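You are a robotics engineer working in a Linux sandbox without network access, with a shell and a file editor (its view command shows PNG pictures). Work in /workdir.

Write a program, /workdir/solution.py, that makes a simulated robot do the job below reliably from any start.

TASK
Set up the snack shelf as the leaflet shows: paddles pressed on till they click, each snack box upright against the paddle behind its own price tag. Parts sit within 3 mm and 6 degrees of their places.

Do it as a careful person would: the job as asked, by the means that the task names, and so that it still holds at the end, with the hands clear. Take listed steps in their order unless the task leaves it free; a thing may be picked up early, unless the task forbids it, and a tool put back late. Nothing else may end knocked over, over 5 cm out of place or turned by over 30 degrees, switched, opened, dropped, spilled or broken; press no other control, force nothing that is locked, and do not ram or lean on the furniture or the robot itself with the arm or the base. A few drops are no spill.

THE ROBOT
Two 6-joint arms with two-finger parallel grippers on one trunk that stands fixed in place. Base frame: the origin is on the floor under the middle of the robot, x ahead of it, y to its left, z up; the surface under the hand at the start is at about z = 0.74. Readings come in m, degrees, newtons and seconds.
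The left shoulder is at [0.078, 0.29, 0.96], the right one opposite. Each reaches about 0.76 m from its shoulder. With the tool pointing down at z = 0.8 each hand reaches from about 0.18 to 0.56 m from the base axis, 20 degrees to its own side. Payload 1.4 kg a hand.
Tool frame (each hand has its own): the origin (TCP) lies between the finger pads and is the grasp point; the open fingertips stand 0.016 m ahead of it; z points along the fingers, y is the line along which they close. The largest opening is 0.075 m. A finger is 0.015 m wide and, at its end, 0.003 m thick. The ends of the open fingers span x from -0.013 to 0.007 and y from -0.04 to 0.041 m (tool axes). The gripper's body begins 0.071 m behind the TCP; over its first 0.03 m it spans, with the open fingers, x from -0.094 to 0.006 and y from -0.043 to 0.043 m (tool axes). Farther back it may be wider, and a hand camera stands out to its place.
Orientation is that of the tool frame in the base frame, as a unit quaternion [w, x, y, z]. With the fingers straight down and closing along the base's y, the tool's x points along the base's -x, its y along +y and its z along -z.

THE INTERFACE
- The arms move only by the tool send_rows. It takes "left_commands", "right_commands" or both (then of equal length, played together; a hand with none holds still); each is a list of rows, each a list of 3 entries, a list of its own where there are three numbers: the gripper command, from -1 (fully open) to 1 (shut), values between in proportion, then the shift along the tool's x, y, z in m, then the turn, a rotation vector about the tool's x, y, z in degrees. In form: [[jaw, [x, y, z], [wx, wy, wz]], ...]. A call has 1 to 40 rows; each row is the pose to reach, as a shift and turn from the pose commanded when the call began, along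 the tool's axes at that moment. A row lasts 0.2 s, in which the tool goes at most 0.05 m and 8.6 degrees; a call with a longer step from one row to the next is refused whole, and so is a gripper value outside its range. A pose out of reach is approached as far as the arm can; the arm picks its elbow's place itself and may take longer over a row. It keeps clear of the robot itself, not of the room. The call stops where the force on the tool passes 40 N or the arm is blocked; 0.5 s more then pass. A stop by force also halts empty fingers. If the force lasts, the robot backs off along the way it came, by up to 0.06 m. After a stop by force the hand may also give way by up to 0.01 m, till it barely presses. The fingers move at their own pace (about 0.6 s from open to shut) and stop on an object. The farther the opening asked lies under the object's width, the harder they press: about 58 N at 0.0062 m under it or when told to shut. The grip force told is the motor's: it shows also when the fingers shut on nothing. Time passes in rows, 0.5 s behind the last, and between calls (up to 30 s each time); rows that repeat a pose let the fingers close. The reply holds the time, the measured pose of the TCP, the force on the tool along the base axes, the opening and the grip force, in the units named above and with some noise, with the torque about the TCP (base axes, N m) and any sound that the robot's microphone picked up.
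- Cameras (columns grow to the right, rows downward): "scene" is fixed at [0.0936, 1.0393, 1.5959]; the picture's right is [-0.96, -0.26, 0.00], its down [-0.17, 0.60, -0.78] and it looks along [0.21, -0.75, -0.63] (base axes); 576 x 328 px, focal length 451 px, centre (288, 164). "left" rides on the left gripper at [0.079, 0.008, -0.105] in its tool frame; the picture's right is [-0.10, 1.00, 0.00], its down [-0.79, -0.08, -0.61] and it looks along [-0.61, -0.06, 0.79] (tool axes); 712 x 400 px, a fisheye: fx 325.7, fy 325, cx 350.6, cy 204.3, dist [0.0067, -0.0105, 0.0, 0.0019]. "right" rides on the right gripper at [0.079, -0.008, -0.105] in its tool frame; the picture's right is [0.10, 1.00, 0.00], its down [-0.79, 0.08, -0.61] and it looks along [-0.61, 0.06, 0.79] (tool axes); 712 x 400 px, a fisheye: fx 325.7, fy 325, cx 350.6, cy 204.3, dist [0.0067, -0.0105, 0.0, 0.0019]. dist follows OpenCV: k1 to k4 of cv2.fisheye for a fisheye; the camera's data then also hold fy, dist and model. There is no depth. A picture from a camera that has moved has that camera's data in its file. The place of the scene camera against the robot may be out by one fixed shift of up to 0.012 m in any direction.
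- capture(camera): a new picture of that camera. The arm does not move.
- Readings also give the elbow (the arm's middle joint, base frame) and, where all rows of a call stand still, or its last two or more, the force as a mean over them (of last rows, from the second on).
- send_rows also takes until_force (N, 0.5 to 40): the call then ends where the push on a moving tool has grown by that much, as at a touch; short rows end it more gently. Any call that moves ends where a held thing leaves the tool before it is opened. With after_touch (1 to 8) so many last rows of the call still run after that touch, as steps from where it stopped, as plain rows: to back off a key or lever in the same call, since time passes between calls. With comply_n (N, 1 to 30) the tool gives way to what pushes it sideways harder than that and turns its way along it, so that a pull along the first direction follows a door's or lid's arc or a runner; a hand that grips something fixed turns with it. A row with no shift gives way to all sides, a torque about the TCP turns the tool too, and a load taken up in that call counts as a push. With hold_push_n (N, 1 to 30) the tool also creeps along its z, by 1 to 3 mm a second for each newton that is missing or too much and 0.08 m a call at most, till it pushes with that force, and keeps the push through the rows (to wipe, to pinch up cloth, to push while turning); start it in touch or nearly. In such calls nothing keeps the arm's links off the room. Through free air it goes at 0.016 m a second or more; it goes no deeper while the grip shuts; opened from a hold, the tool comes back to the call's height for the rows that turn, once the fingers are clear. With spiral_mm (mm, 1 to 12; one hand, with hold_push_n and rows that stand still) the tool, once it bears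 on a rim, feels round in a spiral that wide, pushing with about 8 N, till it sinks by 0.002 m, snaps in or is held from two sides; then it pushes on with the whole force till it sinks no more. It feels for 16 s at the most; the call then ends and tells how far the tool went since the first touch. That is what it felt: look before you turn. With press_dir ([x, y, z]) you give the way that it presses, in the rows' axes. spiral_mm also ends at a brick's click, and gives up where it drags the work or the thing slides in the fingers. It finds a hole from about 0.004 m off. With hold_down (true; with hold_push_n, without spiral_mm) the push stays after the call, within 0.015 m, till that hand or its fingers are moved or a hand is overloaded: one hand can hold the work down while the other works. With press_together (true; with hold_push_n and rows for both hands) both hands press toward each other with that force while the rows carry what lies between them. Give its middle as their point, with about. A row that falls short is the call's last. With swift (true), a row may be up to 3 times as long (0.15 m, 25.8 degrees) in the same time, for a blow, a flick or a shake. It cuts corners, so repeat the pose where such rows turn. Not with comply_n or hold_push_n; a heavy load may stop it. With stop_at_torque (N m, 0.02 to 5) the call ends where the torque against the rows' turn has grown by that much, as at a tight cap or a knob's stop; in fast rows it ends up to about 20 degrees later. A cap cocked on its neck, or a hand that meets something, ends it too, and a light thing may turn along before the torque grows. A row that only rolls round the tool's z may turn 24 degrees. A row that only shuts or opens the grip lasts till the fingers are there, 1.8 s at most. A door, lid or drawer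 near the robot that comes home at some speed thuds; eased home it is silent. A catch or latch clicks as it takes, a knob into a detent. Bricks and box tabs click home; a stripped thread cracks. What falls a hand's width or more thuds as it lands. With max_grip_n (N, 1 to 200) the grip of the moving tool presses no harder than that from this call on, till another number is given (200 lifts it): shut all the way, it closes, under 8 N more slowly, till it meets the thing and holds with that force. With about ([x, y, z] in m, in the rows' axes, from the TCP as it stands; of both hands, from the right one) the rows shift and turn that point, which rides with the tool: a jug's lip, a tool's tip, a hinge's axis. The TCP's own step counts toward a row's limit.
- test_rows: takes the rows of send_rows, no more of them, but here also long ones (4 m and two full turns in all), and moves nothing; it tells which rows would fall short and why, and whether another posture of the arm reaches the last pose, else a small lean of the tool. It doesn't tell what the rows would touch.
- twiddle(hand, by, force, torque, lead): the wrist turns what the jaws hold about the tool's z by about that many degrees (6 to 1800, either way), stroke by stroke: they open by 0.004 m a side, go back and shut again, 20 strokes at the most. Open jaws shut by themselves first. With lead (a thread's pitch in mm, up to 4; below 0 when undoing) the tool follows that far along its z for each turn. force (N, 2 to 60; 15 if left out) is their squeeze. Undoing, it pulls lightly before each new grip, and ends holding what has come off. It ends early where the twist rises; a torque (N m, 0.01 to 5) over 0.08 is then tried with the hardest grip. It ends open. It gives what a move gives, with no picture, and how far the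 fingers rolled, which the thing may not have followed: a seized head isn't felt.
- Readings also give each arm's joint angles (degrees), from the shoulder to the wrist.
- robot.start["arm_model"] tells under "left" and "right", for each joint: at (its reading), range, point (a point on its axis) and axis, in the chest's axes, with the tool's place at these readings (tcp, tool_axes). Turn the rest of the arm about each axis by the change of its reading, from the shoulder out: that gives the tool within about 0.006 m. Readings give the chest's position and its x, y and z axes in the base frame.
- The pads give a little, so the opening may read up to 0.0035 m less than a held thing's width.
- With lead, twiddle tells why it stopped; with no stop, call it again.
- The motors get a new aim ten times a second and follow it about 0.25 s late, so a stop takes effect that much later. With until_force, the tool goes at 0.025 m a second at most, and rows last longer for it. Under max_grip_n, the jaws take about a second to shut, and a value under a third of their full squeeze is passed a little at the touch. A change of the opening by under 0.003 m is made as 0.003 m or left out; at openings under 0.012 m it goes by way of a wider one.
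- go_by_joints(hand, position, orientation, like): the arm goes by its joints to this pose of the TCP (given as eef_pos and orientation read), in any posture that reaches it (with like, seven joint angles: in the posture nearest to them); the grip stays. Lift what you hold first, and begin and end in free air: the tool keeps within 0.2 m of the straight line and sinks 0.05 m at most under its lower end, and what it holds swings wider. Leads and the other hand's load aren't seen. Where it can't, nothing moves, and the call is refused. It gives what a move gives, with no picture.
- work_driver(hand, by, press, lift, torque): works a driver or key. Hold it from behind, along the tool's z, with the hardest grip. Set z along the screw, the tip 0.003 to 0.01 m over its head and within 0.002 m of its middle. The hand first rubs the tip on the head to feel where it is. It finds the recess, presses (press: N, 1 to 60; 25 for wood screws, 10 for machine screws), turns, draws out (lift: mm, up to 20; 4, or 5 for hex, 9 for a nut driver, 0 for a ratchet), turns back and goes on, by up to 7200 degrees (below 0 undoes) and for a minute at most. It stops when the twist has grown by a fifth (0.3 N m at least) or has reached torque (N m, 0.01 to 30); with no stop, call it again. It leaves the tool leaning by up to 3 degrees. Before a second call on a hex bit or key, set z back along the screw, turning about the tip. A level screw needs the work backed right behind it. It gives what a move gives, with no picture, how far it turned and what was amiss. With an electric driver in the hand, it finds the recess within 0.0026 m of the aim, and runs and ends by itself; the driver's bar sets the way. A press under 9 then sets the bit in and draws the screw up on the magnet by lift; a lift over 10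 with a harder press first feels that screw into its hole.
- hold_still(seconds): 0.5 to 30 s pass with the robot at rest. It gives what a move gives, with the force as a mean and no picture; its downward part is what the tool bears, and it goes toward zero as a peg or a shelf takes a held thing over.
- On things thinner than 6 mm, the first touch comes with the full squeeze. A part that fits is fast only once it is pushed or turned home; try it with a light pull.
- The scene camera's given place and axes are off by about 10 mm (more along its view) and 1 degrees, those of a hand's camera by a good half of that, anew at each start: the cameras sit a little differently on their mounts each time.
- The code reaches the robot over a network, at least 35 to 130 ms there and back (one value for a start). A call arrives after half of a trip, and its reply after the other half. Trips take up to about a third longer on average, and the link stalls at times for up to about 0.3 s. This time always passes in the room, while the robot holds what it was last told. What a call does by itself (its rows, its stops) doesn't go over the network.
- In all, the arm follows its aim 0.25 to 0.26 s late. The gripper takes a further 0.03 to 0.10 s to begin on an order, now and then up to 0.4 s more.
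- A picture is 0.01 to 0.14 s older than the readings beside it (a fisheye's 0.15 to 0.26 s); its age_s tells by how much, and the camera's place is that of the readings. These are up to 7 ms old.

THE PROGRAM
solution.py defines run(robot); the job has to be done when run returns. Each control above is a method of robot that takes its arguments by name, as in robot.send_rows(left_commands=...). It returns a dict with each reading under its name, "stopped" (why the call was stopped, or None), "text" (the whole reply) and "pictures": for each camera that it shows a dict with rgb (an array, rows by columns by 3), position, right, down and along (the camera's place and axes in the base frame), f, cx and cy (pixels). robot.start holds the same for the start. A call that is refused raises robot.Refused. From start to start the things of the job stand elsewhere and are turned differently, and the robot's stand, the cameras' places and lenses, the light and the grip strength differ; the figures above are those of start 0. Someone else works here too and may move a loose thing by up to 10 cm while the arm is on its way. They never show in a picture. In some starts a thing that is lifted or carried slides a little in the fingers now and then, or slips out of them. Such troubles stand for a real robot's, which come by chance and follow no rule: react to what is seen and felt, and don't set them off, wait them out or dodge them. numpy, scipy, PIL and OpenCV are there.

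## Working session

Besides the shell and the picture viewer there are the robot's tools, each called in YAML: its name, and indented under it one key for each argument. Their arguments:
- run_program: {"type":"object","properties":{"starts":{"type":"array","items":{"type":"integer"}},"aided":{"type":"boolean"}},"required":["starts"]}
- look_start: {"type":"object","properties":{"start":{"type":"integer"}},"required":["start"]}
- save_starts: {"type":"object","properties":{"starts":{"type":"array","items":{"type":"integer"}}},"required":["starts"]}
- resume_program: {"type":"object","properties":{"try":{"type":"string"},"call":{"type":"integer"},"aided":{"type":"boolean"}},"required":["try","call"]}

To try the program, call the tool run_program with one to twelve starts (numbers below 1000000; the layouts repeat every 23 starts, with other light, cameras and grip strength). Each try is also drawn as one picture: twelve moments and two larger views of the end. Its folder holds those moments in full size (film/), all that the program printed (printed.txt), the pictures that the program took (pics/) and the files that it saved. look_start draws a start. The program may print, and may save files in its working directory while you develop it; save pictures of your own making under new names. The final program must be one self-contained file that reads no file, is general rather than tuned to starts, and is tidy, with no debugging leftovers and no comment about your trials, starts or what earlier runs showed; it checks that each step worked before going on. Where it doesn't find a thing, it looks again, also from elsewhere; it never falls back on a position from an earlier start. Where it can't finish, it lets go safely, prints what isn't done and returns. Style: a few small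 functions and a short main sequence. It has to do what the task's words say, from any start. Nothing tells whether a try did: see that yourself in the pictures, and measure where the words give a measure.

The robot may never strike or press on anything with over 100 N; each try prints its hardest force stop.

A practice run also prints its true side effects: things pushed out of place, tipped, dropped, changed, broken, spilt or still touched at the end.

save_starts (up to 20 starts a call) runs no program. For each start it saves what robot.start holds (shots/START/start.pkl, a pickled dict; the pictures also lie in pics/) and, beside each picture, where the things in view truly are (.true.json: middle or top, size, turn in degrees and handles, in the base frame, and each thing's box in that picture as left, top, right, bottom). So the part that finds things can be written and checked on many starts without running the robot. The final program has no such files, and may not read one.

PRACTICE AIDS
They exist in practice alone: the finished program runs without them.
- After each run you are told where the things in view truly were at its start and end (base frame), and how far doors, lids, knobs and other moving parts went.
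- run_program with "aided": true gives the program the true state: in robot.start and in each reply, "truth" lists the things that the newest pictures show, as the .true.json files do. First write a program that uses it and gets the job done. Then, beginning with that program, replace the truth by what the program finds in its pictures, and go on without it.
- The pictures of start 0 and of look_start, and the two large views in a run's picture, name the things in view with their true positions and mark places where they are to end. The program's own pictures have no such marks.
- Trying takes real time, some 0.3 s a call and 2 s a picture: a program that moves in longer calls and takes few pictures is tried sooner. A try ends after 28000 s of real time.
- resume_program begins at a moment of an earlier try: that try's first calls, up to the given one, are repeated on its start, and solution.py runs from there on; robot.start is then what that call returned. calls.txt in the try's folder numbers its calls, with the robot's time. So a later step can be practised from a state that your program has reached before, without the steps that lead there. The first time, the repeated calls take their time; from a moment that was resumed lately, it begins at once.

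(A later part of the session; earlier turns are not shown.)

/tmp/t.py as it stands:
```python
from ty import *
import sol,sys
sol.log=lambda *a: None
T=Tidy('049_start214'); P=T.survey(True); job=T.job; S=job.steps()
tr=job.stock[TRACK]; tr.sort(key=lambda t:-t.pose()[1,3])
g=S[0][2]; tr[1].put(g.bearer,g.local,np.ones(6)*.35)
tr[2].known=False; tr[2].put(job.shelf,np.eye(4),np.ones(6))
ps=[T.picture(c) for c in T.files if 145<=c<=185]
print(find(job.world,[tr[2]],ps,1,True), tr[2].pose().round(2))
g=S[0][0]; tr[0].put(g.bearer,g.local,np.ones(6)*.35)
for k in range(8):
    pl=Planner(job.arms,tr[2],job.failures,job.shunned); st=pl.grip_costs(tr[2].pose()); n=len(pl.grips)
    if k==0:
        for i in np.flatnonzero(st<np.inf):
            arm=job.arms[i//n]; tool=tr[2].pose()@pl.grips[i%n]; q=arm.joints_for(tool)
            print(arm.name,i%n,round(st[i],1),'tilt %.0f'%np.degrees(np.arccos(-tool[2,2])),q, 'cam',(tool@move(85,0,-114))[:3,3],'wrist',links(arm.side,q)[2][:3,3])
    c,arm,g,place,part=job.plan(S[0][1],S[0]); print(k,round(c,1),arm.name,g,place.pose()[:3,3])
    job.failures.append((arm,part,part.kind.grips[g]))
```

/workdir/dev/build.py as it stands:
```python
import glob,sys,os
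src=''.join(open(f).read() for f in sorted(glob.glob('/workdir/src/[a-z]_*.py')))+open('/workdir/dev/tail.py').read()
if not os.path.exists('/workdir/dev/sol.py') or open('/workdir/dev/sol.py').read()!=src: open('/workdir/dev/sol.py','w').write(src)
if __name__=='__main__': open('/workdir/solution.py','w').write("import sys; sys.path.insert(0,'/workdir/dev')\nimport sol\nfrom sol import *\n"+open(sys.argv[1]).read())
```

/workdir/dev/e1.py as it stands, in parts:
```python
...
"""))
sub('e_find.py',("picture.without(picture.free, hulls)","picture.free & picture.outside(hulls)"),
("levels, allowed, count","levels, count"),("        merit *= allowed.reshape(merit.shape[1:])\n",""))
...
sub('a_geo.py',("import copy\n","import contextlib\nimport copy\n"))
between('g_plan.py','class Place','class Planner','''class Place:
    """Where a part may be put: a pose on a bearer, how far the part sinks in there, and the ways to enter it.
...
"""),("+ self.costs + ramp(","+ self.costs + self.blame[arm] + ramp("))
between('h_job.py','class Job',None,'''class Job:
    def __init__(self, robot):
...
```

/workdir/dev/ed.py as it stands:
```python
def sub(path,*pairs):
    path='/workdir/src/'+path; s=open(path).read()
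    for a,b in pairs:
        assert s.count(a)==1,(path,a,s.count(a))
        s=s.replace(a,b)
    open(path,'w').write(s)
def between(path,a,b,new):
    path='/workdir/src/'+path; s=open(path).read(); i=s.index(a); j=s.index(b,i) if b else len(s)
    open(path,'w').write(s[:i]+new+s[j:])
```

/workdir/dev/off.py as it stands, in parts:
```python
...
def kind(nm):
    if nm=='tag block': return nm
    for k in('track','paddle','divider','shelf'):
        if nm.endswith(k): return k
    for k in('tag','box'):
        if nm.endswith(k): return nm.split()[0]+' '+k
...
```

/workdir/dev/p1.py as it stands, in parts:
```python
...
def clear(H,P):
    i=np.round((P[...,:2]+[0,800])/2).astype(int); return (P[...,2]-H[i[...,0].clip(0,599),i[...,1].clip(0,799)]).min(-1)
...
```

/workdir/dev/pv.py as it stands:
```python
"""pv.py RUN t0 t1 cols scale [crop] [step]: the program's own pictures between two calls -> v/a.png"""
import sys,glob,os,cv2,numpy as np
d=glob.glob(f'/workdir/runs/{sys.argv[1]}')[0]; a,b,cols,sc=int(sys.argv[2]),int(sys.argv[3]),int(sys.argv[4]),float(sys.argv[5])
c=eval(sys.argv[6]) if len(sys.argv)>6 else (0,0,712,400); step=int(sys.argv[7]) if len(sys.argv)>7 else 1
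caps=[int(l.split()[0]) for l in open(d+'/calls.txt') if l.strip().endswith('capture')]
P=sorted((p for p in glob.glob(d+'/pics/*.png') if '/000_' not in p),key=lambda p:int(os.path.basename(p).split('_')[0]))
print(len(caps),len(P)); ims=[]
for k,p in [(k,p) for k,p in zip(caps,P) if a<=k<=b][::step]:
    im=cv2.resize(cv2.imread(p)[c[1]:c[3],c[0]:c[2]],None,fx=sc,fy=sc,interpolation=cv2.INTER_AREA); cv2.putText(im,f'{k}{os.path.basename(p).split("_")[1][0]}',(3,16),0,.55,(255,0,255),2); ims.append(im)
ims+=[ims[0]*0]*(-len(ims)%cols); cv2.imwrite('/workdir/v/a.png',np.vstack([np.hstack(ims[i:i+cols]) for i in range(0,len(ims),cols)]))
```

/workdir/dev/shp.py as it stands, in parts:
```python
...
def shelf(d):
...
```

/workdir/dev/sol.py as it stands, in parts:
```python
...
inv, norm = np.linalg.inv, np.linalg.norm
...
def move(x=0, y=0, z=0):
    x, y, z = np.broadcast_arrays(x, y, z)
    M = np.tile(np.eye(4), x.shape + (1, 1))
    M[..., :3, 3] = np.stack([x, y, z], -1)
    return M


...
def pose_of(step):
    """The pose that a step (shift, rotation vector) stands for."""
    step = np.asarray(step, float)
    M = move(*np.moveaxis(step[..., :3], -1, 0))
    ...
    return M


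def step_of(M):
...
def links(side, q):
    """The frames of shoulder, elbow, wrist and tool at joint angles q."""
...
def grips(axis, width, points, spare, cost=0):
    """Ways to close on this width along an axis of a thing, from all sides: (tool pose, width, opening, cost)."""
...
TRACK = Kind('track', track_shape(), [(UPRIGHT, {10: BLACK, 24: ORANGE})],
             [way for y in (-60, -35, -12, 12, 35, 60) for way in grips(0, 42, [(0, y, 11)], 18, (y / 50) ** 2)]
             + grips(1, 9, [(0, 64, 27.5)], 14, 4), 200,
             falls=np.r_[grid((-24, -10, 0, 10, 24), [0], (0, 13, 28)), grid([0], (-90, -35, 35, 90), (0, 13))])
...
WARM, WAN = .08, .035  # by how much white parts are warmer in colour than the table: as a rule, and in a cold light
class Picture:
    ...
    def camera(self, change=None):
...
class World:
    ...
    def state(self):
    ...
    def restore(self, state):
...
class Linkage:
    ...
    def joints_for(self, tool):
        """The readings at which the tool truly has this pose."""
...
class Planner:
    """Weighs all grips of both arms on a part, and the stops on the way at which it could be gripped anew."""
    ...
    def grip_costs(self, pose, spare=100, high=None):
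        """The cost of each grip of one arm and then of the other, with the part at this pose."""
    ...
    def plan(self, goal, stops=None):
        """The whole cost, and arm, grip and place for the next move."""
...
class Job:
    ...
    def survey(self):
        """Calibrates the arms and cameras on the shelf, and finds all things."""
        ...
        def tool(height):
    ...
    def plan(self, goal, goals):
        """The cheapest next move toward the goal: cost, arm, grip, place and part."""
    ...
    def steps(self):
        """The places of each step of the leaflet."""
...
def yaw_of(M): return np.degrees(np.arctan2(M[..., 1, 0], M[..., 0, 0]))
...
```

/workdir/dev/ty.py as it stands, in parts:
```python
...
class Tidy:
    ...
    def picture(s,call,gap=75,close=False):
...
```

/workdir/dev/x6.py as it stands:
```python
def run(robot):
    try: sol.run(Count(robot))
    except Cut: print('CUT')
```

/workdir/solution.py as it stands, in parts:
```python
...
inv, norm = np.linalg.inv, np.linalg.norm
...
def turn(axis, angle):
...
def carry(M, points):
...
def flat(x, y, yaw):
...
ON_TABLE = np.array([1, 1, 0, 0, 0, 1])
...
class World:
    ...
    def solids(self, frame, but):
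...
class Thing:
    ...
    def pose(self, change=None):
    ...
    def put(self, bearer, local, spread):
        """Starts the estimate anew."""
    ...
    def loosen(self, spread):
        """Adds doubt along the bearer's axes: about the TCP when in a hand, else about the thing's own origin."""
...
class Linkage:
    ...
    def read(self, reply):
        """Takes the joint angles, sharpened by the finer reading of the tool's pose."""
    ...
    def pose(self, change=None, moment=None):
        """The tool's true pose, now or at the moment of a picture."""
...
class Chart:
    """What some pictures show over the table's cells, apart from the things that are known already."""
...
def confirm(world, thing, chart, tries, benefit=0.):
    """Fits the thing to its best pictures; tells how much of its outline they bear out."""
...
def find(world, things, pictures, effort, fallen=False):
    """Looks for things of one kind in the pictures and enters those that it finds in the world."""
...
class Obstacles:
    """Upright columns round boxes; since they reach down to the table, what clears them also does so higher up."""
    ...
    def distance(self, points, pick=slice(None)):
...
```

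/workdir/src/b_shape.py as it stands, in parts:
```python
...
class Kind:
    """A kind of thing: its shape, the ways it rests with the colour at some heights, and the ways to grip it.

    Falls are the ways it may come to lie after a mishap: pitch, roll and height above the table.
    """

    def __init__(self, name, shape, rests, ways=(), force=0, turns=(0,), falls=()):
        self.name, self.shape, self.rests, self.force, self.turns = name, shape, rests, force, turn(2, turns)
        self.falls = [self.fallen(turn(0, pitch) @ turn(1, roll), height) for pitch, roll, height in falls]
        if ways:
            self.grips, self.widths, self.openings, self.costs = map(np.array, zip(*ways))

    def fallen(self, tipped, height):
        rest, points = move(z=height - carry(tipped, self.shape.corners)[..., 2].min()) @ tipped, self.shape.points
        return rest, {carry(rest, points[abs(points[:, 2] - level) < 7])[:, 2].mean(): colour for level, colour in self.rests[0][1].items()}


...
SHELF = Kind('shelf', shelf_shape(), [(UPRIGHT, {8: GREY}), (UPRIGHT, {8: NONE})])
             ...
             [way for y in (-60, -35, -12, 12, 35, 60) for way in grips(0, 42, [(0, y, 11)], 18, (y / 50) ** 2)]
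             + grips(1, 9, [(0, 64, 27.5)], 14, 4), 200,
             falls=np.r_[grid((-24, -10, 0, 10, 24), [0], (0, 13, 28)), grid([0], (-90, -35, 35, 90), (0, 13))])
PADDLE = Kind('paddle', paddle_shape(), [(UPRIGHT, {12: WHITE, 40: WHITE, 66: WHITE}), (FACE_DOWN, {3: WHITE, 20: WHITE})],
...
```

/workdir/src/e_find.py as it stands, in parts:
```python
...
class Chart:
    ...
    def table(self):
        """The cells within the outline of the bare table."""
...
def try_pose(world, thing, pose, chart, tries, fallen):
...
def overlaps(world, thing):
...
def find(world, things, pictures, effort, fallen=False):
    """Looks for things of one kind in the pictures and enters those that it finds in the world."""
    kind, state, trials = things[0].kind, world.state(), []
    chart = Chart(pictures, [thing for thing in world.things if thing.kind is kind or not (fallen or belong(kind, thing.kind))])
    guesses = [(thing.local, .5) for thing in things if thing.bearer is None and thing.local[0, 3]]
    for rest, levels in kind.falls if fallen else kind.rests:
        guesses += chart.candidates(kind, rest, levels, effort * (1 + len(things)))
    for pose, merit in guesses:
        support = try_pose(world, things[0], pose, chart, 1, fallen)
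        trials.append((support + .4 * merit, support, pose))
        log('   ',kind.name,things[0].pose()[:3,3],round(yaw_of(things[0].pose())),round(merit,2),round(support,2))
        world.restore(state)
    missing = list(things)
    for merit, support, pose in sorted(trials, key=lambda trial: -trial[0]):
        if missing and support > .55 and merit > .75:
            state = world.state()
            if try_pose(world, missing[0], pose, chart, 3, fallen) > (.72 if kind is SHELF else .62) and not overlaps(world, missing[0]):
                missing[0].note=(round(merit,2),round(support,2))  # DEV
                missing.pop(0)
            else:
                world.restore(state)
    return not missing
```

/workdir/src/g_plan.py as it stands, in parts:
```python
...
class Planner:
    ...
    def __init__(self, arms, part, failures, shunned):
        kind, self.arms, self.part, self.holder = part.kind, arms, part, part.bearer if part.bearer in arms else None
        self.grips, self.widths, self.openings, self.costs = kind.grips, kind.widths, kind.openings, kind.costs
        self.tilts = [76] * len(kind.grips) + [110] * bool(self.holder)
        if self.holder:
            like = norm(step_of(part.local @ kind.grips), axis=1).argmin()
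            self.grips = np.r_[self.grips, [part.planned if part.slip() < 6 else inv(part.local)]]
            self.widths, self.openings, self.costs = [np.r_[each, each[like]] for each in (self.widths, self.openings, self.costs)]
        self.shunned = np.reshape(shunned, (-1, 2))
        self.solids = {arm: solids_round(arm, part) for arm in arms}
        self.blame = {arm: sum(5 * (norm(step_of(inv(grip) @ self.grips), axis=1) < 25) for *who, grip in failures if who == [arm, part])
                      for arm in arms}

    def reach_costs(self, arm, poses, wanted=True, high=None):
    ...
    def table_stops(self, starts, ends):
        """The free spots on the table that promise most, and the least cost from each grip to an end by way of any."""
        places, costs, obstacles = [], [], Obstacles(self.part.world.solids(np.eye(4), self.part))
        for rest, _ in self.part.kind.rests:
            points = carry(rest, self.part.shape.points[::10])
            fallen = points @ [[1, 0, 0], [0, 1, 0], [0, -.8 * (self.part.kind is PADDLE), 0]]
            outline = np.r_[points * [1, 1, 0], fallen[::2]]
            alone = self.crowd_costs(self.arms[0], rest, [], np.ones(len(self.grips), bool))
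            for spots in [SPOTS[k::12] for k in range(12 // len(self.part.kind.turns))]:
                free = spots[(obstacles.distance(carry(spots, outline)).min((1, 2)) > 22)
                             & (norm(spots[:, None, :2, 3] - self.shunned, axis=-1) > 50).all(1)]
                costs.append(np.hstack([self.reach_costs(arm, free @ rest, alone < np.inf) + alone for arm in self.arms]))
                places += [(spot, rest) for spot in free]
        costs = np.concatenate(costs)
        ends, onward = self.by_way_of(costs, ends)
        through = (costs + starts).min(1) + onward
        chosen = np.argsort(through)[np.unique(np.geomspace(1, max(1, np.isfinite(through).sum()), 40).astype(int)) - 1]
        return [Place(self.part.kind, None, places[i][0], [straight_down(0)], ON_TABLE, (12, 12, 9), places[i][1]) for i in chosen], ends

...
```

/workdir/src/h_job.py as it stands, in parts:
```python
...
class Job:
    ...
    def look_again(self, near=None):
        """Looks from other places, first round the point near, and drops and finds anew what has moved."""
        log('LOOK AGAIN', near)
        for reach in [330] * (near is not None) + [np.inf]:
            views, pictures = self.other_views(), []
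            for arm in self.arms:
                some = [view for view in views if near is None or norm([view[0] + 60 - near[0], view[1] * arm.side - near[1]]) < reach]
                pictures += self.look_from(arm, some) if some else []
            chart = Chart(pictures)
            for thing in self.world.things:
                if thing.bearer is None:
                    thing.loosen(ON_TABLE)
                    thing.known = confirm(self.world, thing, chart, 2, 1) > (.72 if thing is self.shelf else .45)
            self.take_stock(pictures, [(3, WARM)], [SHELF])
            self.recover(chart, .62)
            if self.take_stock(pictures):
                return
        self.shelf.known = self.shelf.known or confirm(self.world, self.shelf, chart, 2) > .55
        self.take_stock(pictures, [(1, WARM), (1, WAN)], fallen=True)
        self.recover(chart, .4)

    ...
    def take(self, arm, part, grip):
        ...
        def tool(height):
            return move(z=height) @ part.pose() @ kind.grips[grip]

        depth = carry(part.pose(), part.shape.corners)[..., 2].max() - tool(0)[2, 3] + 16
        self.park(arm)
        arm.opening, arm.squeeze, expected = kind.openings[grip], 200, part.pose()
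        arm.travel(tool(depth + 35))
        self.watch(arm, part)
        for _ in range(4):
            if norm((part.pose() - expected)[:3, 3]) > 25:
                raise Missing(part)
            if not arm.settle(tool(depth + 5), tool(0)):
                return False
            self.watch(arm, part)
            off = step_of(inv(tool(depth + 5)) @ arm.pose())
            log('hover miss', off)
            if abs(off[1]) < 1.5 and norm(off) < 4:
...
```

```bash
cd /workdir; dev/py build.py x6.py; python3 - <<'EOF'
s=open('/tmp/t.py').read()
s=s.replace("print(find(job.world,[tr[2]],ps,1,True), tr[2].pose().round(2))","""ch=Chart(ps)
for t in job.world.things:
    if t.bearer is None: t.loosen(ON_TABLE); confirm(job.world,t,ch,2,1)
sol.log=lambda *a: print(*a) if a[-1]>.5 else None
print(find(job.world,[tr[2]],ps,1,True), tr[2].pose().round(2)); sol.log=lambda *a: None""")
open('/tmp/t.py','w').write(s)
EOF
dev/py /tmp/t.py; cp keep/solution_047.py solution.py
```

```text
    track [460.1  10.4  24.3] 84 0.5 0.57
    track [378.4  50.1  12.6] 174 0.33 0.53
    track [457.4  11.6  19.2] -96 0.37 0.72
    track [456.4   9.1  27.8] -96 0.58 0.63
    track [472.2 224.2  21.2] 82 0.62 0.56
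    track [446.   -1.7  31.5] 109 0.48 0.54
    track [470.1 223.9  20.2] -97 0.39 0.58
    track [555.7 447.1  23.7] -73 0.29 0.6
True [[ -0.1   1.   -0.  456.4]
 [ -1.   -0.1   0.2   9.1]
 [  0.2   0.    1.   27.8]
 [  0.    0.    0.    1. ]]
left 17 4.5 tilt 55 [ 46.3  32.5 134.1 -36.2 117.   33.3] cam [250.   34.2  38.6] wrist [251.4  99.8 218.3]
left 18 4.1 tilt 48 [ 44.   30.7 129.2 -23.2 111.1  34.4] cam [251.9  37.4  57.5] wrist [272.5  95.1 237.7]
left 19 3.8 tilt 41 [ 41.7  30.6 123.3 -11.  105.4  34.7] cam [256.3  40.2  76.1] wrist [296.   89.7 253.8]
left 20 3.5 tilt 34 [ 39.6  32.  116.4   0.6  99.9  34.3] cam [263.2  42.7  94. ] wrist [321.6  83.6 266.5]
left 21 3.2 tilt 27 [ 37.7  34.8 108.5  11.9  94.8  33.4] cam [272.3  44.7 110.9] wrist [349.   76.9 275.8]
left 22 2.9 tilt 20 [35.9 38.8 99.8 23.1 90.  32.1] cam [283.5  46.2 126.5] wrist [377.9  69.7 281.5]
left 23 2.7 tilt 14 [34.4 43.9 90.  34.5 85.7 30.4] cam [296.6  47.3 140.6] wrist [407.6  61.9 283.5]
left 24 2.6 tilt 10 [33.1 50.2 78.8 46.3 81.7 28.4] cam [311.5  47.8 152.9] wrist [437.8  53.7 281.6]
left 25 2.7 tilt 11 [32.  57.8 65.6 59.  78.2 26.2] cam [327.8  47.8 163.2] wrist [467.9  45.2 275.8]
left 26 7.3 tilt 16 [31.1 67.8 48.4 73.6 75.2 23.7] cam [345.3  47.3 171.3] wrist [497.4  36.3 265.9]
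left 112 8.5 tilt 63 [ 45.8  37.9 133.2 -48.4 120.4  29.5] cam [275.4  28.2  20.6] wrist [254.9  99.7 195.6]
left 113 3.6 tilt 55 [ 43.7  34.6 129.3 -34.3 114.9  31.5] cam [274.8  31.6  39.6] wrist [273.7  96.  218.5]
left 114 3.2 tilt 48 [ 41.5  33.2 124.1 -21.2 109.4  32.6] cam [276.8  34.8  58.5] wrist [295.3  91.5 238. ]
left 115 2.9 tilt 41 [ 39.5  33.5 117.8  -8.8 104.   32.9] cam [281.2  37.6  77.1] wrist [319.2  86.2 254.3]
left 116 2.6 tilt 34 [ 37.6  35.2 110.4   3.2  98.8  32.6] cam [288.   40.1  95. ] wrist [345.3  80.3 267.2]
left 117 2.3 tilt 27 [ 35.9  38.4 102.   14.9  94.   31.8] cam [297.1  42.1 111.9] wrist [373.1  73.7 276.7]
left 118 2.0 tilt 20 [34.3 42.7 92.5 26.6 89.4 30.5] cam [308.3  43.6 127.5] wrist [402.3  66.6 282.5]
left 119 1.8 tilt 14 [32.9 48.3 81.6 38.6 85.3 29. ] cam [321.5  44.7 141.6] wrist [432.3  59.  284.4]
left 120 1.7 tilt 10 [31.7 55.3 68.8 51.4 81.6 27. ] cam [336.4  45.2 153.9] wrist [462.8  50.9 282.5]
left 121 2.2 tilt 11 [30.7 64.5 52.4 65.9 78.3 24.9] cam [352.7  45.2 164.2] wrist [493.2  42.5 276.7]
left 208 6.0 tilt 63 [ 43.4  39.6 128.7 -46.3 118.4  28.1] cam [298.2  25.7  21.5] wrist [275.4  96.1 195.7]
left 209 3.2 tilt 55 [ 41.5  36.7 124.6 -32.3 113.2  30. ] cam [297.7  29.2  40.5] wrist [294.6  92.6 218.7]
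left 210 2.8 tilt 48 [ 39.6  35.7 119.1 -19.1 108.   31.1] cam [299.6  32.4  59.5] wrist [316.5  88.2 238.4]
left 211 2.5 tilt 41 [ 37.7  36.3 112.4  -6.5 102.8  31.4] cam [304.   35.2  78. ] wrist [340.8  83.  254.9]
left 212 2.2 tilt 34 [ 35.9  38.3 104.5   5.7  97.9  31.2] cam [310.9  37.7  95.9] wrist [367.2  77.2 267.9]
left 213 1.9 tilt 27 [34.4 41.8 95.5 17.9 93.3 30.4] cam [320.   39.7 112.8] wrist [395.4  70.8 277.5]
left 214 1.6 tilt 20 [32.9 46.6 85.1 30.1 89.  29.3] cam [331.2  41.2 128.4] wrist [424.8  63.8 283.3]
left 215 1.4 tilt 14 [31.7 52.8 72.9 43.  85.  27.7] cam [344.3  42.3 142.5] wrist [455.2  56.3 285.3]
left 216 1.1 tilt 10 [30.6 61.  57.6 57.1 81.5 25.9] cam [359.2  42.8 154.8] wrist [485.9  48.3 283.4]
left 304 4.2 tilt 63 [ 41.2  41.5 123.8 -43.8 116.4  26.8] cam [322.1  23.2  22.5] wrist [297.2  92.3 195.9]
left 305 3.2 tilt 55 [ 39.4  39.1 119.4 -29.9 111.6  28.7] cam [321.5  26.7  41.5] wrist [316.7  89.  219.1]
left 306 2.8 tilt 48 [ 37.7  38.4 113.5 -16.6 106.6  29.7] cam [323.5  29.9  60.4] wrist [338.9  84.7 238.9]
left 307 2.5 tilt 41 [ 36.   39.4 106.4  -3.8 101.7  30.1] cam [327.9  32.7  79. ] wrist [363.5  79.7 255.5]
left 308 2.2 tilt 34 [34.4 41.8 97.9  8.8 97.  29.9] cam [334.7  35.2  96.9] wrist [390.2  74.1 268.7]
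left 309 1.9 tilt 27 [32.9 45.7 88.1 21.3 92.6 29.1] cam [343.8  37.2 113.8] wrist [418.7  67.8 278.3]
left 310 1.6 tilt 20 [31.6 51.1 76.5 34.3 88.5 28. ] cam [355.   38.7 129.4] wrist [448.5  60.9 284.2]
left 311 1.2 tilt 14 [30.5 58.3 62.2 48.3 84.7 26.6] cam [368.2  39.7 143.5] wrist [479.1  53.5 286.2]
left 312 2.6 tilt 10 [29.5 69.1 41.5 65.3 81.3 24.8] cam [383.1  40.3 155.8] wrist [510.1  45.6 284.4]
left 402 3.1 tilt 48 [ 36.   41.2 107.8 -14.  105.4  28.5] cam [346.3  27.5  61.3] wrist [360.5  81.5 239.5]
left 403 2.8 tilt 41 [ 34.5  42.5 100.1  -1.  100.8  28.9] cam [350.7  30.3  79.9] wrist [385.4  76.6 256.1]
left 404 2.4 tilt 34 [33.  45.4 91.  12.  96.3 28.7] cam [357.6  32.8  97.8] wrist [412.4  71.1 269.4]
left 405 2.1 tilt 27 [31.7 49.8 80.2 25.1 92.1 28. ] cam [366.7  34.8 114.7] wrist [441.2  64.9 279.1]
left 406 1.7 tilt 20 [30.5 56.  66.9 39.  88.1 27. ] cam [377.9  36.3 130.3] wrist [471.2  58.1 285. ]
left 407 1.4 tilt 14 [29.4 65.  49.  55.  84.5 25.5] cam [391.   37.3 144.4] wrist [502.1  50.8 287.1]
left 499 3.3 tilt 41 [33.  46.2 92.8  2.5 99.8 27.7] cam [375.6  27.7  80.9] wrist [409.4  73.2 256.9]
left 500 2.9 tilt 34 [31.6 49.6 82.8 15.9 95.5 27.6] cam [382.4  30.1  98.8] wrist [436.7  67.8 270.2]
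left 501 2.6 tilt 27 [30.4 54.8 70.4 29.9 91.5 26.9] cam [391.5  32.1 115.7] wrist [465.7  61.7 280. ]
left 502 8.1 tilt 20 [29.3 62.5 54.1 45.4 87.7 25.9] cam [402.7  33.7 131.3] wrist [496.   55.1 286. ]
left 596 9.4 tilt 40 [ 24.2  59.2  59.6  46.   52.2 -65.9] cam [532.7 148.8  97.2] wrist [507.4  99.3 289.1]
left 597 8.8 tilt 33 [ 26.5  61.7  52.8  52.7  59.8 -65.2] cam [531.3 142.5 115.4] wrist [507.8  77.  298.6]
left 598 9.5 tilt 25 [ 28.8  65.7  43.3  60.4  67.3 -64.2] cam [529.7 133.9 132.6] wrist [508.5  53.5 305.1]
left 648 10.6 tilt 10 [ 24.3  63.9  49.7  63.1  80.8 109.6] cam [507.7 -52.1 192. ] wrist [520.9  91.9 292.9]
left 649 10.2 tilt 18 [ 22.1  62.   56.2  56.6  73.3 107.8] cam [509.4 -34.1 198.7] wrist [520.9 113.2 281.3]
left 650 12.5 tilt 25 [ 20.   61.3  60.9  51.   65.6 106.4] cam [511.2 -15.3 203. ] wrist [521.3 132.4 267.2]
right 16 5.8 tilt 63 [ 59.6  44.6 107.7  -4.2 147.9  44.7] cam [250.5  30.8  19.6] wrist [248.5  21.1 219. ]
right 17 4.5 tilt 55 [ 57.6  44.1 102.2   8.8 141.7  49.2] cam [250.   34.2  38.6] wrist [268.6  29.1 239.2]
right 18 4.1 tilt 48 [ 55.5  44.7  96.2  19.7 135.3  51.8] cam [251.9  37.4  57.5] wrist [290.3  35.1 255.5]
right 19 3.8 tilt 41 [ 53.3  46.2  89.8  29.3 128.8  53.3] cam [256.3  40.2  76.1] wrist [313.6  39.7 268.5]
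right 20 3.5 tilt 34 [ 51.   48.6  82.6  38.3 122.4  53.9] cam [263.2  42.7  94. ] wrist [338.2  43.2 278.1]
right 21 3.2 tilt 27 [ 48.7  52.   74.6  47.2 116.1  53.9] cam [272.3  44.7 110.9] wrist [364.1  45.9 284.5]
right 22 3.0 tilt 20 [ 46.4  56.5  65.3  56.2 110.   53.4] cam [283.5  46.2 126.5] wrist [390.8  47.8 287.6]
right 23 3.2 tilt 14 [ 44.3  62.4  54.   66.1 104.1  52.6] cam [296.6  47.3 140.6] wrist [418.1  49.  287.3]
right 112 4.0 tilt 63 [ 56.5  45.8 105.7  -7.3 146.2  40. ] cam [275.4  28.2  20.6] wrist [269.2  16.  217.2]
right 113 3.6 tilt 55 [ 54.7  45.5  99.7   6.7 140.4  45. ] cam [274.8  31.6  39.6] wrist [289.9  24.2 238.3]
right 114 3.2 tilt 48 [ 52.7  46.3  93.1  18.5 134.3  48.2] cam [276.8  34.8  58.5] wrist [312.2  30.6 255.3]
right 115 2.9 tilt 41 [ 50.6  48.2  85.9  29.1 128.1  50. ] cam [281.2  37.6  77.1] wrist [336.1  35.6 268.7]
right 116 2.6 tilt 34 [ 48.4  51.1  77.8  39.1 121.9  50.9] cam [288.   40.1  95. ] wrist [361.3  39.5 278.7]
right 117 2.3 tilt 27 [ 46.3  55.1  68.5  49.  115.8  51.2] cam [297.1  42.1 111.9] wrist [387.6  42.4 285.3]
right 118 2.1 tilt 20 [ 44.2  60.5  57.3  59.4 109.8  51. ] cam [308.3  43.6 127.5] wrist [414.8  44.5 288.6]
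right 119 5.2 tilt 14 [ 42.1  68.2  42.3  71.4 104.1  50.4] cam [321.5  44.7 141.6] wrist [442.5  45.8 288.4]
right 208 3.6 tilt 63 [ 53.8  47.2 103.2  -9.4 144.5  36.3] cam [298.2  25.7  21.5] wrist [288.5  12.1 215.7]
right 209 3.2 tilt 55 [ 52.1  47.   96.8   5.3 139.1  41.6] cam [297.7  29.2  40.5] wrist [309.7  20.3 237.5]
right 210 2.8 tilt 48 [ 50.2  48.1  89.7  18.  133.3  45. ] cam [299.6  32.4  59.5] wrist [332.5  26.9 255.1]
right 211 2.5 tilt 41 [ 48.2  50.4  81.7  29.4 127.3  47.2] cam [304.   35.2  78. ] wrist [356.8  32.2 268.9]
right 212 2.2 tilt 34 [ 46.2  53.8  72.6  40.3 121.3  48.4] cam [310.9  37.7  95.9] wrist [382.5  36.2 279.2]
right 213 1.9 tilt 27 [ 44.2  58.5  61.8  51.3 115.5  48.9] cam [320.   39.7 112.8] wrist [409.2  39.3 286.1]
right 214 1.9 tilt 20 [ 42.2  65.2  47.9  63.3 109.7  48.9] cam [331.2  41.2 128.4] wrist [436.8  41.5 289.5]
right 304 3.6 tilt 63 [ 51.1  48.9 100.1 -10.7 142.7  32.9] cam [322.1  23.2  22.5] wrist [308.9   8.7 214.3]
right 305 3.2 tilt 55 [ 49.5  48.9  93.3   4.6 137.7  38.4] cam [321.5  26.7  41.5] wrist [330.4  16.8 236.8]
right 306 2.9 tilt 48 [ 47.8  50.3  85.5  18.  132.2  42.1] cam [323.5  29.9  60.4] wrist [353.7  23.5 254.9]
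right 307 2.5 tilt 41 [ 45.9  53.   76.6  30.3 126.5  44.5] cam [327.9  32.7  79. ] wrist [378.5  28.8 269.1]
right 308 2.2 tilt 34 [ 44.   57.   66.2  42.2 120.8  46. ] cam [334.7  35.2  96.9] wrist [404.7  33.1 279.7]
right 309 1.9 tilt 27 [ 42.1  62.8  53.2  54.6 115.1  46.7] cam [343.8  37.2 113.8] wrist [431.9  36.3 286.8]
right 401 7.6 tilt 55 [ 47.2  50.9  89.4   4.4 136.3  35.6] cam [344.4  24.3  42.4] wrist [350.5  13.8 236.2]
right 402 3.2 tilt 48 [ 45.6  52.7  80.9  18.5 131.2  39.5] cam [346.3  27.5  61.3] wrist [374.2  20.4 254.7]
right 403 2.8 tilt 41 [ 43.8  55.9  71.   31.6 125.7  42.1] cam [350.7  30.3  79.9] wrist [399.4  25.9 269.3]
right 404 2.5 tilt 34 [ 42.1  60.7  58.9  44.7 120.2  43.8] cam [357.6  32.8  97.8] wrist [426.   30.2 280.2]
right 405 3.6 tilt 27 [ 40.3  68.4  42.2  59.3 114.8  44.7] cam [366.7  34.8 114.7] wrist [453.6  33.5 287.6]
right 499 3.3 tilt 41 [ 41.7  59.5  63.7  33.8 124.9  39.7] cam [375.6  27.7  80.9] wrist [422.3  22.9 269.6]
right 500 3.1 tilt 34 [ 40.   65.8  48.8  48.6 119.6  41.6] cam [382.4  30.1  98.8] wrist [449.3  27.2 280.8]
right 641 9.6 tilt 42 [ 26.9  53.1  73.   26.2  56.1 -46.9] cam [ 503.  -135.3   91.5] wrist [474.3 -90.2 282.1]
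right 642 9.1 tilt 35 [ 28.9  56.3  64.1  36.7  62.8 -47.5] cam [ 502.9 -129.6  109.9] wrist [481.4 -67.2 294.2]
right 643 8.4 tilt 27 [ 31.   61.2  52.6  47.8  69.3 -47.6] cam [ 503.  -121.5  127.5] wrist [488.6 -42.9 303. ]
0 1.6 left 216 [466.8 104.2  12.5]
1 3.5 left 119 [466.8 104.2  12.5]
2 3.7 left 310 [466.8 104.2  12.5]
3 4.0 left 407 [466.8 104.2  12.5]
4 5.0 left 24 [466.8 104.2  12.5]
5 6.0 left 212 [466.8 104.2  12.5]
6 7.4 right 212 [466.8 104.2  12.5]
7 7.9 left 115 [466.8 104.2  12.5]
```

```bash
cd /workdir; dev/py build.py x6.py; python3 - <<'EOF'
s=open('/tmp/t.py').read()
s=s.replace("g=S[0][2]; tr[1].put(g.bearer,g.local,np.ones(6)*.35)","print([(t.known,t.pose()[:3,3]) for t in tr],job.shelf.pose()[:3,3],yaw_of(job.shelf.pose()))\ng=S[0][2]; tr[1].put(g.bearer,g.local,np.ones(6)*.35); tr[1].known=True; print(tr[1].pose()[:3,3])")
s=s.replace("for i in np.flatnonzero(st<np.inf):","for i in np.flatnonzero(st<np.inf)[:24]:")
open('/tmp/t.py','w').write(s)
EOF
dev/py /tmp/t.py; cp keep/solution_047.py solution.py
```

```text
[(True, array([569.3, 480.3,  -0. ])), (True, array([586.5, 356. ,  -0. ])), (True, array([349.6, 349.5,  -0. ]))] [462.4 105.2   0. ] -95.8417900849337
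[458.2  15.2  12.8]
    track [460.1  10.4  24.3] 84 0.5 0.57
    track [378.4  50.1  12.6] 174 0.33 0.53
    track [457.4  11.6  19.2] -96 0.37 0.72
    track [456.4   9.1  27.8] -96 0.58 0.63
    track [472.2 224.2  21.2] 82 0.62 0.56
    track [446.   -1.7  31.5] 109 0.48 0.54
    track [470.1 223.9  20.2] -97 0.39 0.58
    track [555.7 447.1  23.7] -73 0.29 0.6
True [[ -0.1   1.   -0.  456.4]
 [ -1.   -0.1   0.2   9.1]
 [  0.2   0.    1.   27.8]
 [  0.    0.    0.    1. ]]
left 17 4.5 tilt 55 [ 46.3  32.5 134.1 -36.2 117.   33.3] cam [250.   34.2  38.6] wrist [251.4  99.8 218.3]
left 18 4.1 tilt 48 [ 44.   30.7 129.2 -23.2 111.1  34.4] cam [251.9  37.4  57.5] wrist [272.5  95.1 237.7]
left 19 3.8 tilt 41 [ 41.7  30.6 123.3 -11.  105.4  34.7] cam [256.3  40.2  76.1] wrist [296.   89.7 253.8]
left 20 3.5 tilt 34 [ 39.6  32.  116.4   0.6  99.9  34.3] cam [263.2  42.7  94. ] wrist [321.6  83.6 266.5]
left 21 3.2 tilt 27 [ 37.7  34.8 108.5  11.9  94.8  33.4] cam [272.3  44.7 110.9] wrist [349.   76.9 275.8]
left 22 2.9 tilt 20 [35.9 38.8 99.8 23.1 90.  32.1] cam [283.5  46.2 126.5] wrist [377.9  69.7 281.5]
left 23 2.7 tilt 14 [34.4 43.9 90.  34.5 85.7 30.4] cam [296.6  47.3 140.6] wrist [407.6  61.9 283.5]
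left 24 2.6 tilt 10 [33.1 50.2 78.8 46.3 81.7 28.4] cam [311.5  47.8 152.9] wrist [437.8  53.7 281.6]
left 25 2.7 tilt 11 [32.  57.8 65.6 59.  78.2 26.2] cam [327.8  47.8 163.2] wrist [467.9  45.2 275.8]
left 26 7.3 tilt 16 [31.1 67.8 48.4 73.6 75.2 23.7] cam [345.3  47.3 171.3] wrist [497.4  36.3 265.9]
left 112 8.5 tilt 63 [ 45.8  37.9 133.2 -48.4 120.4  29.5] cam [275.4  28.2  20.6] wrist [254.9  99.7 195.6]
left 113 3.6 tilt 55 [ 43.7  34.6 129.3 -34.3 114.9  31.5] cam [274.8  31.6  39.6] wrist [273.7  96.  218.5]
left 114 3.2 tilt 48 [ 41.5  33.2 124.1 -21.2 109.4  32.6] cam [276.8  34.8  58.5] wrist [295.3  91.5 238. ]
left 115 2.9 tilt 41 [ 39.5  33.5 117.8  -8.8 104.   32.9] cam [281.2  37.6  77.1] wrist [319.2  86.2 254.3]
left 116 2.6 tilt 34 [ 37.6  35.2 110.4   3.2  98.8  32.6] cam [288.   40.1  95. ] wrist [345.3  80.3 267.2]
left 117 2.3 tilt 27 [ 35.9  38.4 102.   14.9  94.   31.8] cam [297.1  42.1 111.9] wrist [373.1  73.7 276.7]
left 118 2.0 tilt 20 [34.3 42.7 92.5 26.6 89.4 30.5] cam [308.3  43.6 127.5] wrist [402.3  66.6 282.5]
left 119 1.8 tilt 14 [32.9 48.3 81.6 38.6 85.3 29. ] cam [321.5  44.7 141.6] wrist [432.3  59.  284.4]
left 120 1.7 tilt 10 [31.7 55.3 68.8 51.4 81.6 27. ] cam [336.4  45.2 153.9] wrist [462.8  50.9 282.5]
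left 121 2.2 tilt 11 [30.7 64.5 52.4 65.9 78.3 24.9] cam [352.7  45.2 164.2] wrist [493.2  42.5 276.7]
left 208 6.0 tilt 63 [ 43.4  39.6 128.7 -46.3 118.4  28.1] cam [298.2  25.7  21.5] wrist [275.4  96.1 195.7]
left 209 3.2 tilt 55 [ 41.5  36.7 124.6 -32.3 113.2  30. ] cam [297.7  29.2  40.5] wrist [294.6  92.6 218.7]
left 210 2.8 tilt 48 [ 39.6  35.7 119.1 -19.1 108.   31.1] cam [299.6  32.4  59.5] wrist [316.5  88.2 238.4]
left 211 2.5 tilt 41 [ 37.7  36.3 112.4  -6.5 102.8  31.4] cam [304.   35.2  78. ] wrist [340.8  83.  254.9]
0 1.6 left 216 [466.8 104.2  12.5]
1 3.5 left 119 [466.8 104.2  12.5]
2 3.7 left 310 [466.8 104.2  12.5]
3 4.0 left 407 [466.8 104.2  12.5]
4 5.0 left 24 [466.8 104.2  12.5]
5 6.0 left 212 [466.8 104.2  12.5]
6 7.4 right 212 [466.8 104.2  12.5]
7 7.9 left 115 [466.8 104.2  12.5]
```

```bash
cd /workdir; dev/py build.py x6.py; cat > /tmp/t.py <<'EOF'
from ty import *
import sol,sys
sol.log=lambda *a: None
T=Tidy('049_start214'); P=T.survey(True); job=T.job; S=job.steps()
tr=job.stock[TRACK]; tr.sort(key=lambda t:-t.pose()[1,3])
g=S[0][2]; tr[1].put(g.bearer,g.local,np.ones(6)*.35)
tr[2].known=False; tr[2].put(job.shelf,np.eye(4),np.ones(6))
for lo,hi in (117,143),(145,185):
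    ps=[T.picture(c) for c in T.files if lo<=c<=hi]; ch=Chart(ps)
    for t in job.world.things:
        if t.bearer is None: t.loosen(ON_TABLE); r=confirm(job.world,t,ch,2,1); print(t.kind.name,round(r,2),end='; ')
    print()
    for w in WARM,WAN:
        for p in ps: p.warmth=w
        sol.log=lambda *a: print(*a) if norm(a[2][:2]-[318,239])<70 or a[-1]>.6 else None
        st=job.world.state(); print(w,find(job.world,[tr[2]],ps,1,True), step_of(tr[2].pose()),tr[2].pose()[2,:3]); sol.log=lambda *a: None; job.world.restore(st)
EOF
dev/py /tmp/t.py; cp keep/solution_047.py solution.py;  dev/py pv.py 049_start214 145 185 5 .4
```

```text
shelf 0.94; leaflet 0.92; yellow box 0.96; red box 0.89; green box 0.9; track 0.97; tag block 0.93; yellow tag 0.92; red tag 0.93; green tag 0.94; divider 0.98; divider 0.99; rack 0.82; paddle 0.81; paddle 0.81; paddle 0.86; 
    track [338.9 228.5  -6.9] -12 0.36 0.4
    track [333.2 232.9  21. ] -40 0.53 0.91
    track [159.8 194.2  23.5] 178 0.35 0.61
    track [436.6 -14.7  22.8] -92 0.33 0.71
0.08 True [333.2 232.9  21.  -12.9 -89.  -13.2] [1. 0. 0.]
    track [457.8  13.9  16.4] 84 0.5 0.72
    track [340.3 227.9  -7.9] -12 0.39 0.4
    track [484.9  15.4  19.7] -98 0.59 0.64
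    track [472.   48.   41.9] -90 0.55 0.82
    track [333.6 232.9  20.3] -35 0.58 0.9
    track [333.1 232.8  21. ] -44 0.62 0.91
    track [162.2 191.   37.1] 8 0.53 0.61
    track [172.9 187.4  20.8] 173 0.42 0.69
    track [160.5 195.8  34.6] -176 0.42 0.64
    track [174.8 180.6  31. ] 175 0.41 0.7
0.035 True [333.1 232.8  21.  -12.8 -89.  -13.2] [1. 0. 0.]
shelf 0.94; leaflet 0.92; yellow box 0.95; red box 0.95; green box 0.94; track 0.96; tag block 0.94; yellow tag 0.98; red tag 1.0; green tag 0.99; divider 0.98; divider 0.95; rack 0.84; paddle 0.87; paddle 0.88; paddle 0.86; 
    track [340.4 233.   -8.4] -13 0.35 0.42
    track [456.8  13.   14.9] -96 0.37 0.79
    track [458.8   9.5  25.9] -96 0.58 0.61
    track [473.8 223.8  21.9] 77 0.63 0.62
0.08 False [460.9 105.3   0.1  -0.4  -0.  -95.9] [ 0. -0.  1.]
    track [340.4 233.   -8.4] -13 0.38 0.42
    track [456.8  13.   14.9] -96 0.34 0.79
    track [332.4 233.   21.5] 129 0.53 0.87
    track [472.4 222.3  25.7] 80 0.47 0.7
0.035 True [332.4 233.   21.5 -13.1 -89.4 -13. ] [ 1. -0. -0.]
126 126
```

View /workdir/v/a.png

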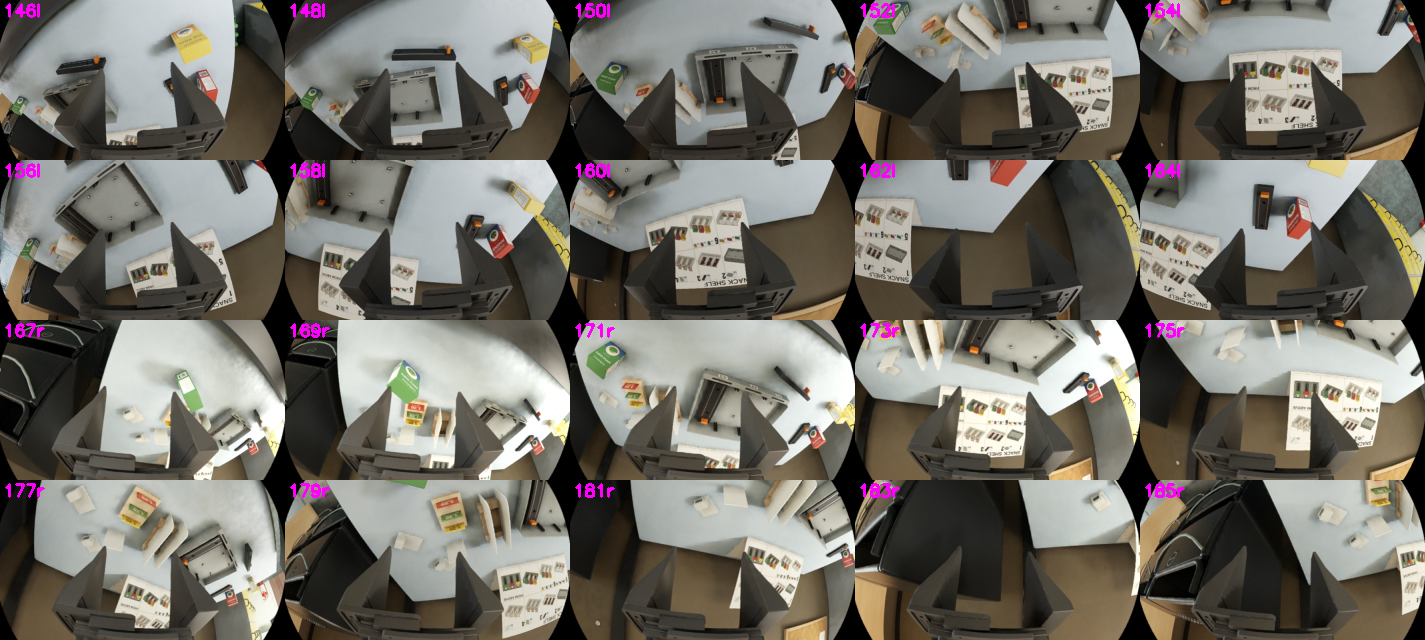

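```bash
cd /workdir; dev/py build.py x6.py; cat > /tmp/t.py <<'EOF'
from ty import *
import sol,sys
sol.log=lambda *a: None
T=Tidy('049_start214'); P=T.survey(True); job=T.job; S=job.steps()
tr=job.stock[TRACK]; tr.sort(key=lambda t:-t.pose()[1,3])
for t,g in zip(tr,(S[0][0],S[0][2])): t.put(g.bearer,g.local,np.ones(6)*.35)
tr[2].put(None,pose_of([333.2,232.9,21.,-12.9,-89.,-13.2]),np.ones(6))
for k in range(8):
    pl=Planner(job.arms,tr[2],job.failures,job.shunned); st=pl.grip_costs(tr[2].pose()); n=len(pl.grips)
    if k==0:
        for i in np.flatnonzero(st<np.inf)[:24]:
            arm=job.arms[i//n]; tool=tr[2].pose()@pl.grips[i%n]; q=arm.joints_for(tool)
            print(arm.name,i%n,round(st[i],1),'tilt %.0f'%np.degrees(np.arccos(-tool[2,2])),q, 'cam',(tool@move(85,0,-114))[:3,3],'wrist',links(arm.side,q)[2][:3,3])
    c,arm,g,place,part=job.plan(S[0][1],S[0]); print(k,round(c,1),arm.name,g,place.pose()[:3,3])
    job.failures.append((arm,part,part.kind.grips[g]))
import json
for c in 224,241,251,256,268:
    p=T.picture(c); print(c,p.q,p.camera()[:3,3])
EOF
dev/py /tmp/t.py; cp keep/solution_047.py solution.py
```

```text
left 606 8.7 tilt 45 [ -9.5  12.9 167.  -40.9  72.  -18.4] cam [186.4 343.5  49.7] wrist [197.6 323.  232.5]
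left 607 5.9 tilt 37 [ -6.9   9.9 160.6 -24.5  76.  -18.3] cam [191.2 342.   68.4] wrist [223.7 319.9 248.3]
left 608 9.1 tilt 30 [ -4.7  10.5 153.7 -11.   79.7 -17.8] cam [198.2 339.9  86.2] wrist [252.1 315.8 260.4]
0 21.1 left 606 [280. 360.   0.]
1 31.1 left 606 [280. 360.   0.]
2 41.1 left 606 [280. 360.   0.]
3 51.1 left 606 [280. 360.   0.]
4 61.1 left 606 [280. 360.   0.]
5 71.1 left 606 [280. 360.   0.]
6 81.1 left 606 [280. 360.   0.]
7 91.1 left 606 [280. 360.   0.]
224 [ -9.6 -12.8 162.6 -10.7  71.5 -18.3] [202.1 351.  115.2]
241 [ -9.1  -1.  165.4 -23.7  72.  -18.3] [198.2 349.8  82.3]
251 [ -9.5 -15.3 160.7  -4.6  72.1 -18.3] [199.2 351.1 126.4]
256 [ -9.7 -12.7 162.4 -11.5  71.7 -18.5] [205.3 352.4 115.8]
268 [ -9.4  -9.3 162.3 -11.5  72.  -17.7] [198.7 349.6 107.9]
```

```bash
cd /workdir; cp -r src keep/src_047; cat > /tmp/e.py <<'EOF'
from ed import *
sub('b_shape.py',
("""    Falls are the ways it may come to lie after a mishap: pitch, roll and height above the table.
""","""    Falls are the ways it may come to lie after a mishap: pitch, roll and height above the table.
    Sides are the rolls at which it may also be put down while it is being righted.
"""),
("turns=(0,), falls=()):","turns=(0,), falls=(), sides=()):"),
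("""        if ways:
""","""        self.stands = [rest for rest, _ in rests + [self.fallen(turn(1, roll), 0) for roll in sides]]
        if ways:
"""),
("""             + grips(1, 9, [(0, 64, 27.5)], 14, 4), 200,
""","""             + grips(1, 9, [(0, 64, 27.5)], 14, 4) + grips(2, 13.5, [(x, 0, 6.75) for x in (-9, 9)], 20, 1), 200, sides=(-90, 90),
"""),
)
sub('g_plan.py',
("for rest, _ in self.part.kind.rests:","for rest in self.part.kind.stands:"),
("""        self.blame = {arm: sum(5 * (norm(step_of(inv(grip) @ self.grips), axis=1) < 25) for *who, grip in failures if who == [arm, part])
                      for arm in arms}
""","""        self.blame = {arm: sum(self.likeness(grip) for *who, grip in failures if who == [arm, part]) for arm in arms}

    def likeness(self, failed):
        \"\"\"What a failed grip adds to the cost of each grip.\"\"\"
        apart = norm(step_of(inv(failed) @ self.grips), axis=1)
        return 5 * (apart < 25) + 2 * (apart < 5)
"""),
)
sub('e_find.py',
("""            if try_pose(world, missing[0], pose, chart, 3, fallen) > (.72 if kind is SHELF else .62) and not overlaps(world, missing[0]):
""","""            enough = .72 if kind is SHELF or fallen else .62
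            if try_pose(world, missing[0], pose, chart, 3, fallen) > enough and not overlaps(world, missing[0]):
"""))
sub('h_job.py',("[(1, WARM), (1, WAN)], fallen=True","[(2, WARM), (2, WAN)], fallen=True"))
EOF
dev/py /tmp/e.py; dev/py build.py x6.py; python3 - <<'EOF'
s=open('/tmp/t.py').read()
s=s[:s.index("import json")].replace("c,arm,g,place,part=job.plan(S[0][1],S[0]); print(k,round(c,1),arm.name,g,place.pose()[:3,3])","t0=time.process_time(); c,arm,g,place,part=job.plan(S[0][1],S[0]); print(k,round(c,1),arm.name,g,TRACK.widths[g],place.pose()[:3,3],place.pose()[2,:3],'%.1fs'%(time.process_time()-t0))").replace("range(8)","range(4)").replace("[:24]","[:8]")
s+='''
job.failures.clear(); rng=np.random.default_rng(0)
for k in range(14):
    while True:
        M=flat(rng.uniform(240,600),rng.uniform(-150,500),rng.uniform(0,360))@TRACK.stands[1+k%2]
        if Obstacles(job.world.solids(np.eye(4),tr[2])).distance(carry(M,TRACK.shape.points)*[1,1,0]).min()>10: break
    tr[2].put(None,M,np.ones(6)); out=[]
    for j in range(5):
        r=job.plan(S[0][1],S[0])
        if r[0]==np.inf: out.append('NONE'); break
        c,arm,g,place,part=r; out.append('%.0f %s w%.0f->%s'%(c,arm.name[0],TRACK.widths[g],'shelf' if place.bearer else 'up' if place.pose()[2,2]>.9 else 'side'))
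        if place.bearer: break
        tr[2].put(None,place.pose(),np.ones(6))
    print(M[:2,3],out)
'''
open('/tmp/t.py','w').write(s)
EOF
dev/py /tmp/t.py; cp keep/solution_047.py solution.py
```

```text
left 606 8.7 tilt 45 [ -9.5  12.9 167.  -40.9  72.  -18.4] cam [186.4 343.5  49.7] wrist [197.6 323.  232.5]
left 607 5.9 tilt 37 [ -6.9   9.9 160.6 -24.5  76.  -18.3] cam [191.2 342.   68.4] wrist [223.7 319.9 248.3]
left 608 9.1 tilt 30 [ -4.7  10.5 153.7 -11.   79.7 -17.8] cam [198.2 339.9  86.2] wrist [252.1 315.8 260.4]
left 702 7.9 tilt 45 [ 31.   32.1 125.6  38.6 133.9 111. ] cam [285.3  95.9  39.3] wrist [324.7 141.1 239.8]
left 703 2.4 tilt 38 [ 26.9  28.  128.7  33.3 127.5 103.9] cam [286.8 100.4  57.9] wrist [324.2 166.2 251.7]
left 704 1.7 tilt 30 [ 22.4  25.1 130.8  29.6 120.4  97.7] cam [289.  107.3  75.9] wrist [325.3 190.6 259.9]
left 705 1.4 tilt 23 [ 17.7  23.4 131.9  27.2 113.   92.2] cam [291.8 116.3  92.7] wrist [328.3 214.4 264.7]
left 706 1.1 tilt 15 [ 12.9  22.9 132.3  25.9 105.4  87.1] cam [295.2 127.4 108.1] wrist [333.  237.5 266.3]
0 21.1 left 606 9.0 [320. 400.   0.] [0. 0. 1.] 2.1s
1 26.5 left 708 13.5 [280.   0.  21.] [1. 0. 0.] 2.0s
2 26.5 left 732 13.5 [440. 320.  21.] [1. 0. 0.] 1.9s
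3 27.0 left 825 13.5 [400. 320.  21.] [1. 0. 0.] 2.0s
[245.9 378.6] ['26 l w14->side', '17 l w9->up', '0 l w42->shelf']
[576.6 380.3] ['NONE']
[303.2 411.1] ['26 l w14->side', '17 l w9->up', '0 l w42->shelf']
[284.7 285.9] ['17 l w9->up', '0 l w42->shelf']
[593.1 295.6] ['27 l w14->side', '17 l w9->up', '0 l w42->shelf']
[414.9 428.2] ['26 l w14->side', '17 l w9->up', '0 l w42->shelf']
[270.2 391.2] ['26 l w14->side', '17 l w9->up', '0 l w42->shelf']
[326.2 419.7] ['26 l w14->side', '17 l w9->up', '0 l w42->shelf']
[278.  258.9] ['26 l w14->side', '17 l w9->up', '0 l w42->shelf']
[389.3 327.4] ['26 l w14->side', '17 l w9->up', '0 l w42->shelf']
[528.7 450.3] ['17 l w9->up', '0 l w42->shelf']
[254.6 325.8] ['26 l w14->side', '17 l w9->up', '0 l w42->shelf']
[250.2 317.5] ['26 l w14->side', '17 l w9->up', '0 l w42->shelf']
[263.8 396.9] ['26 l w14->side', '17 l w9->up', '0 l w42->shelf']
```

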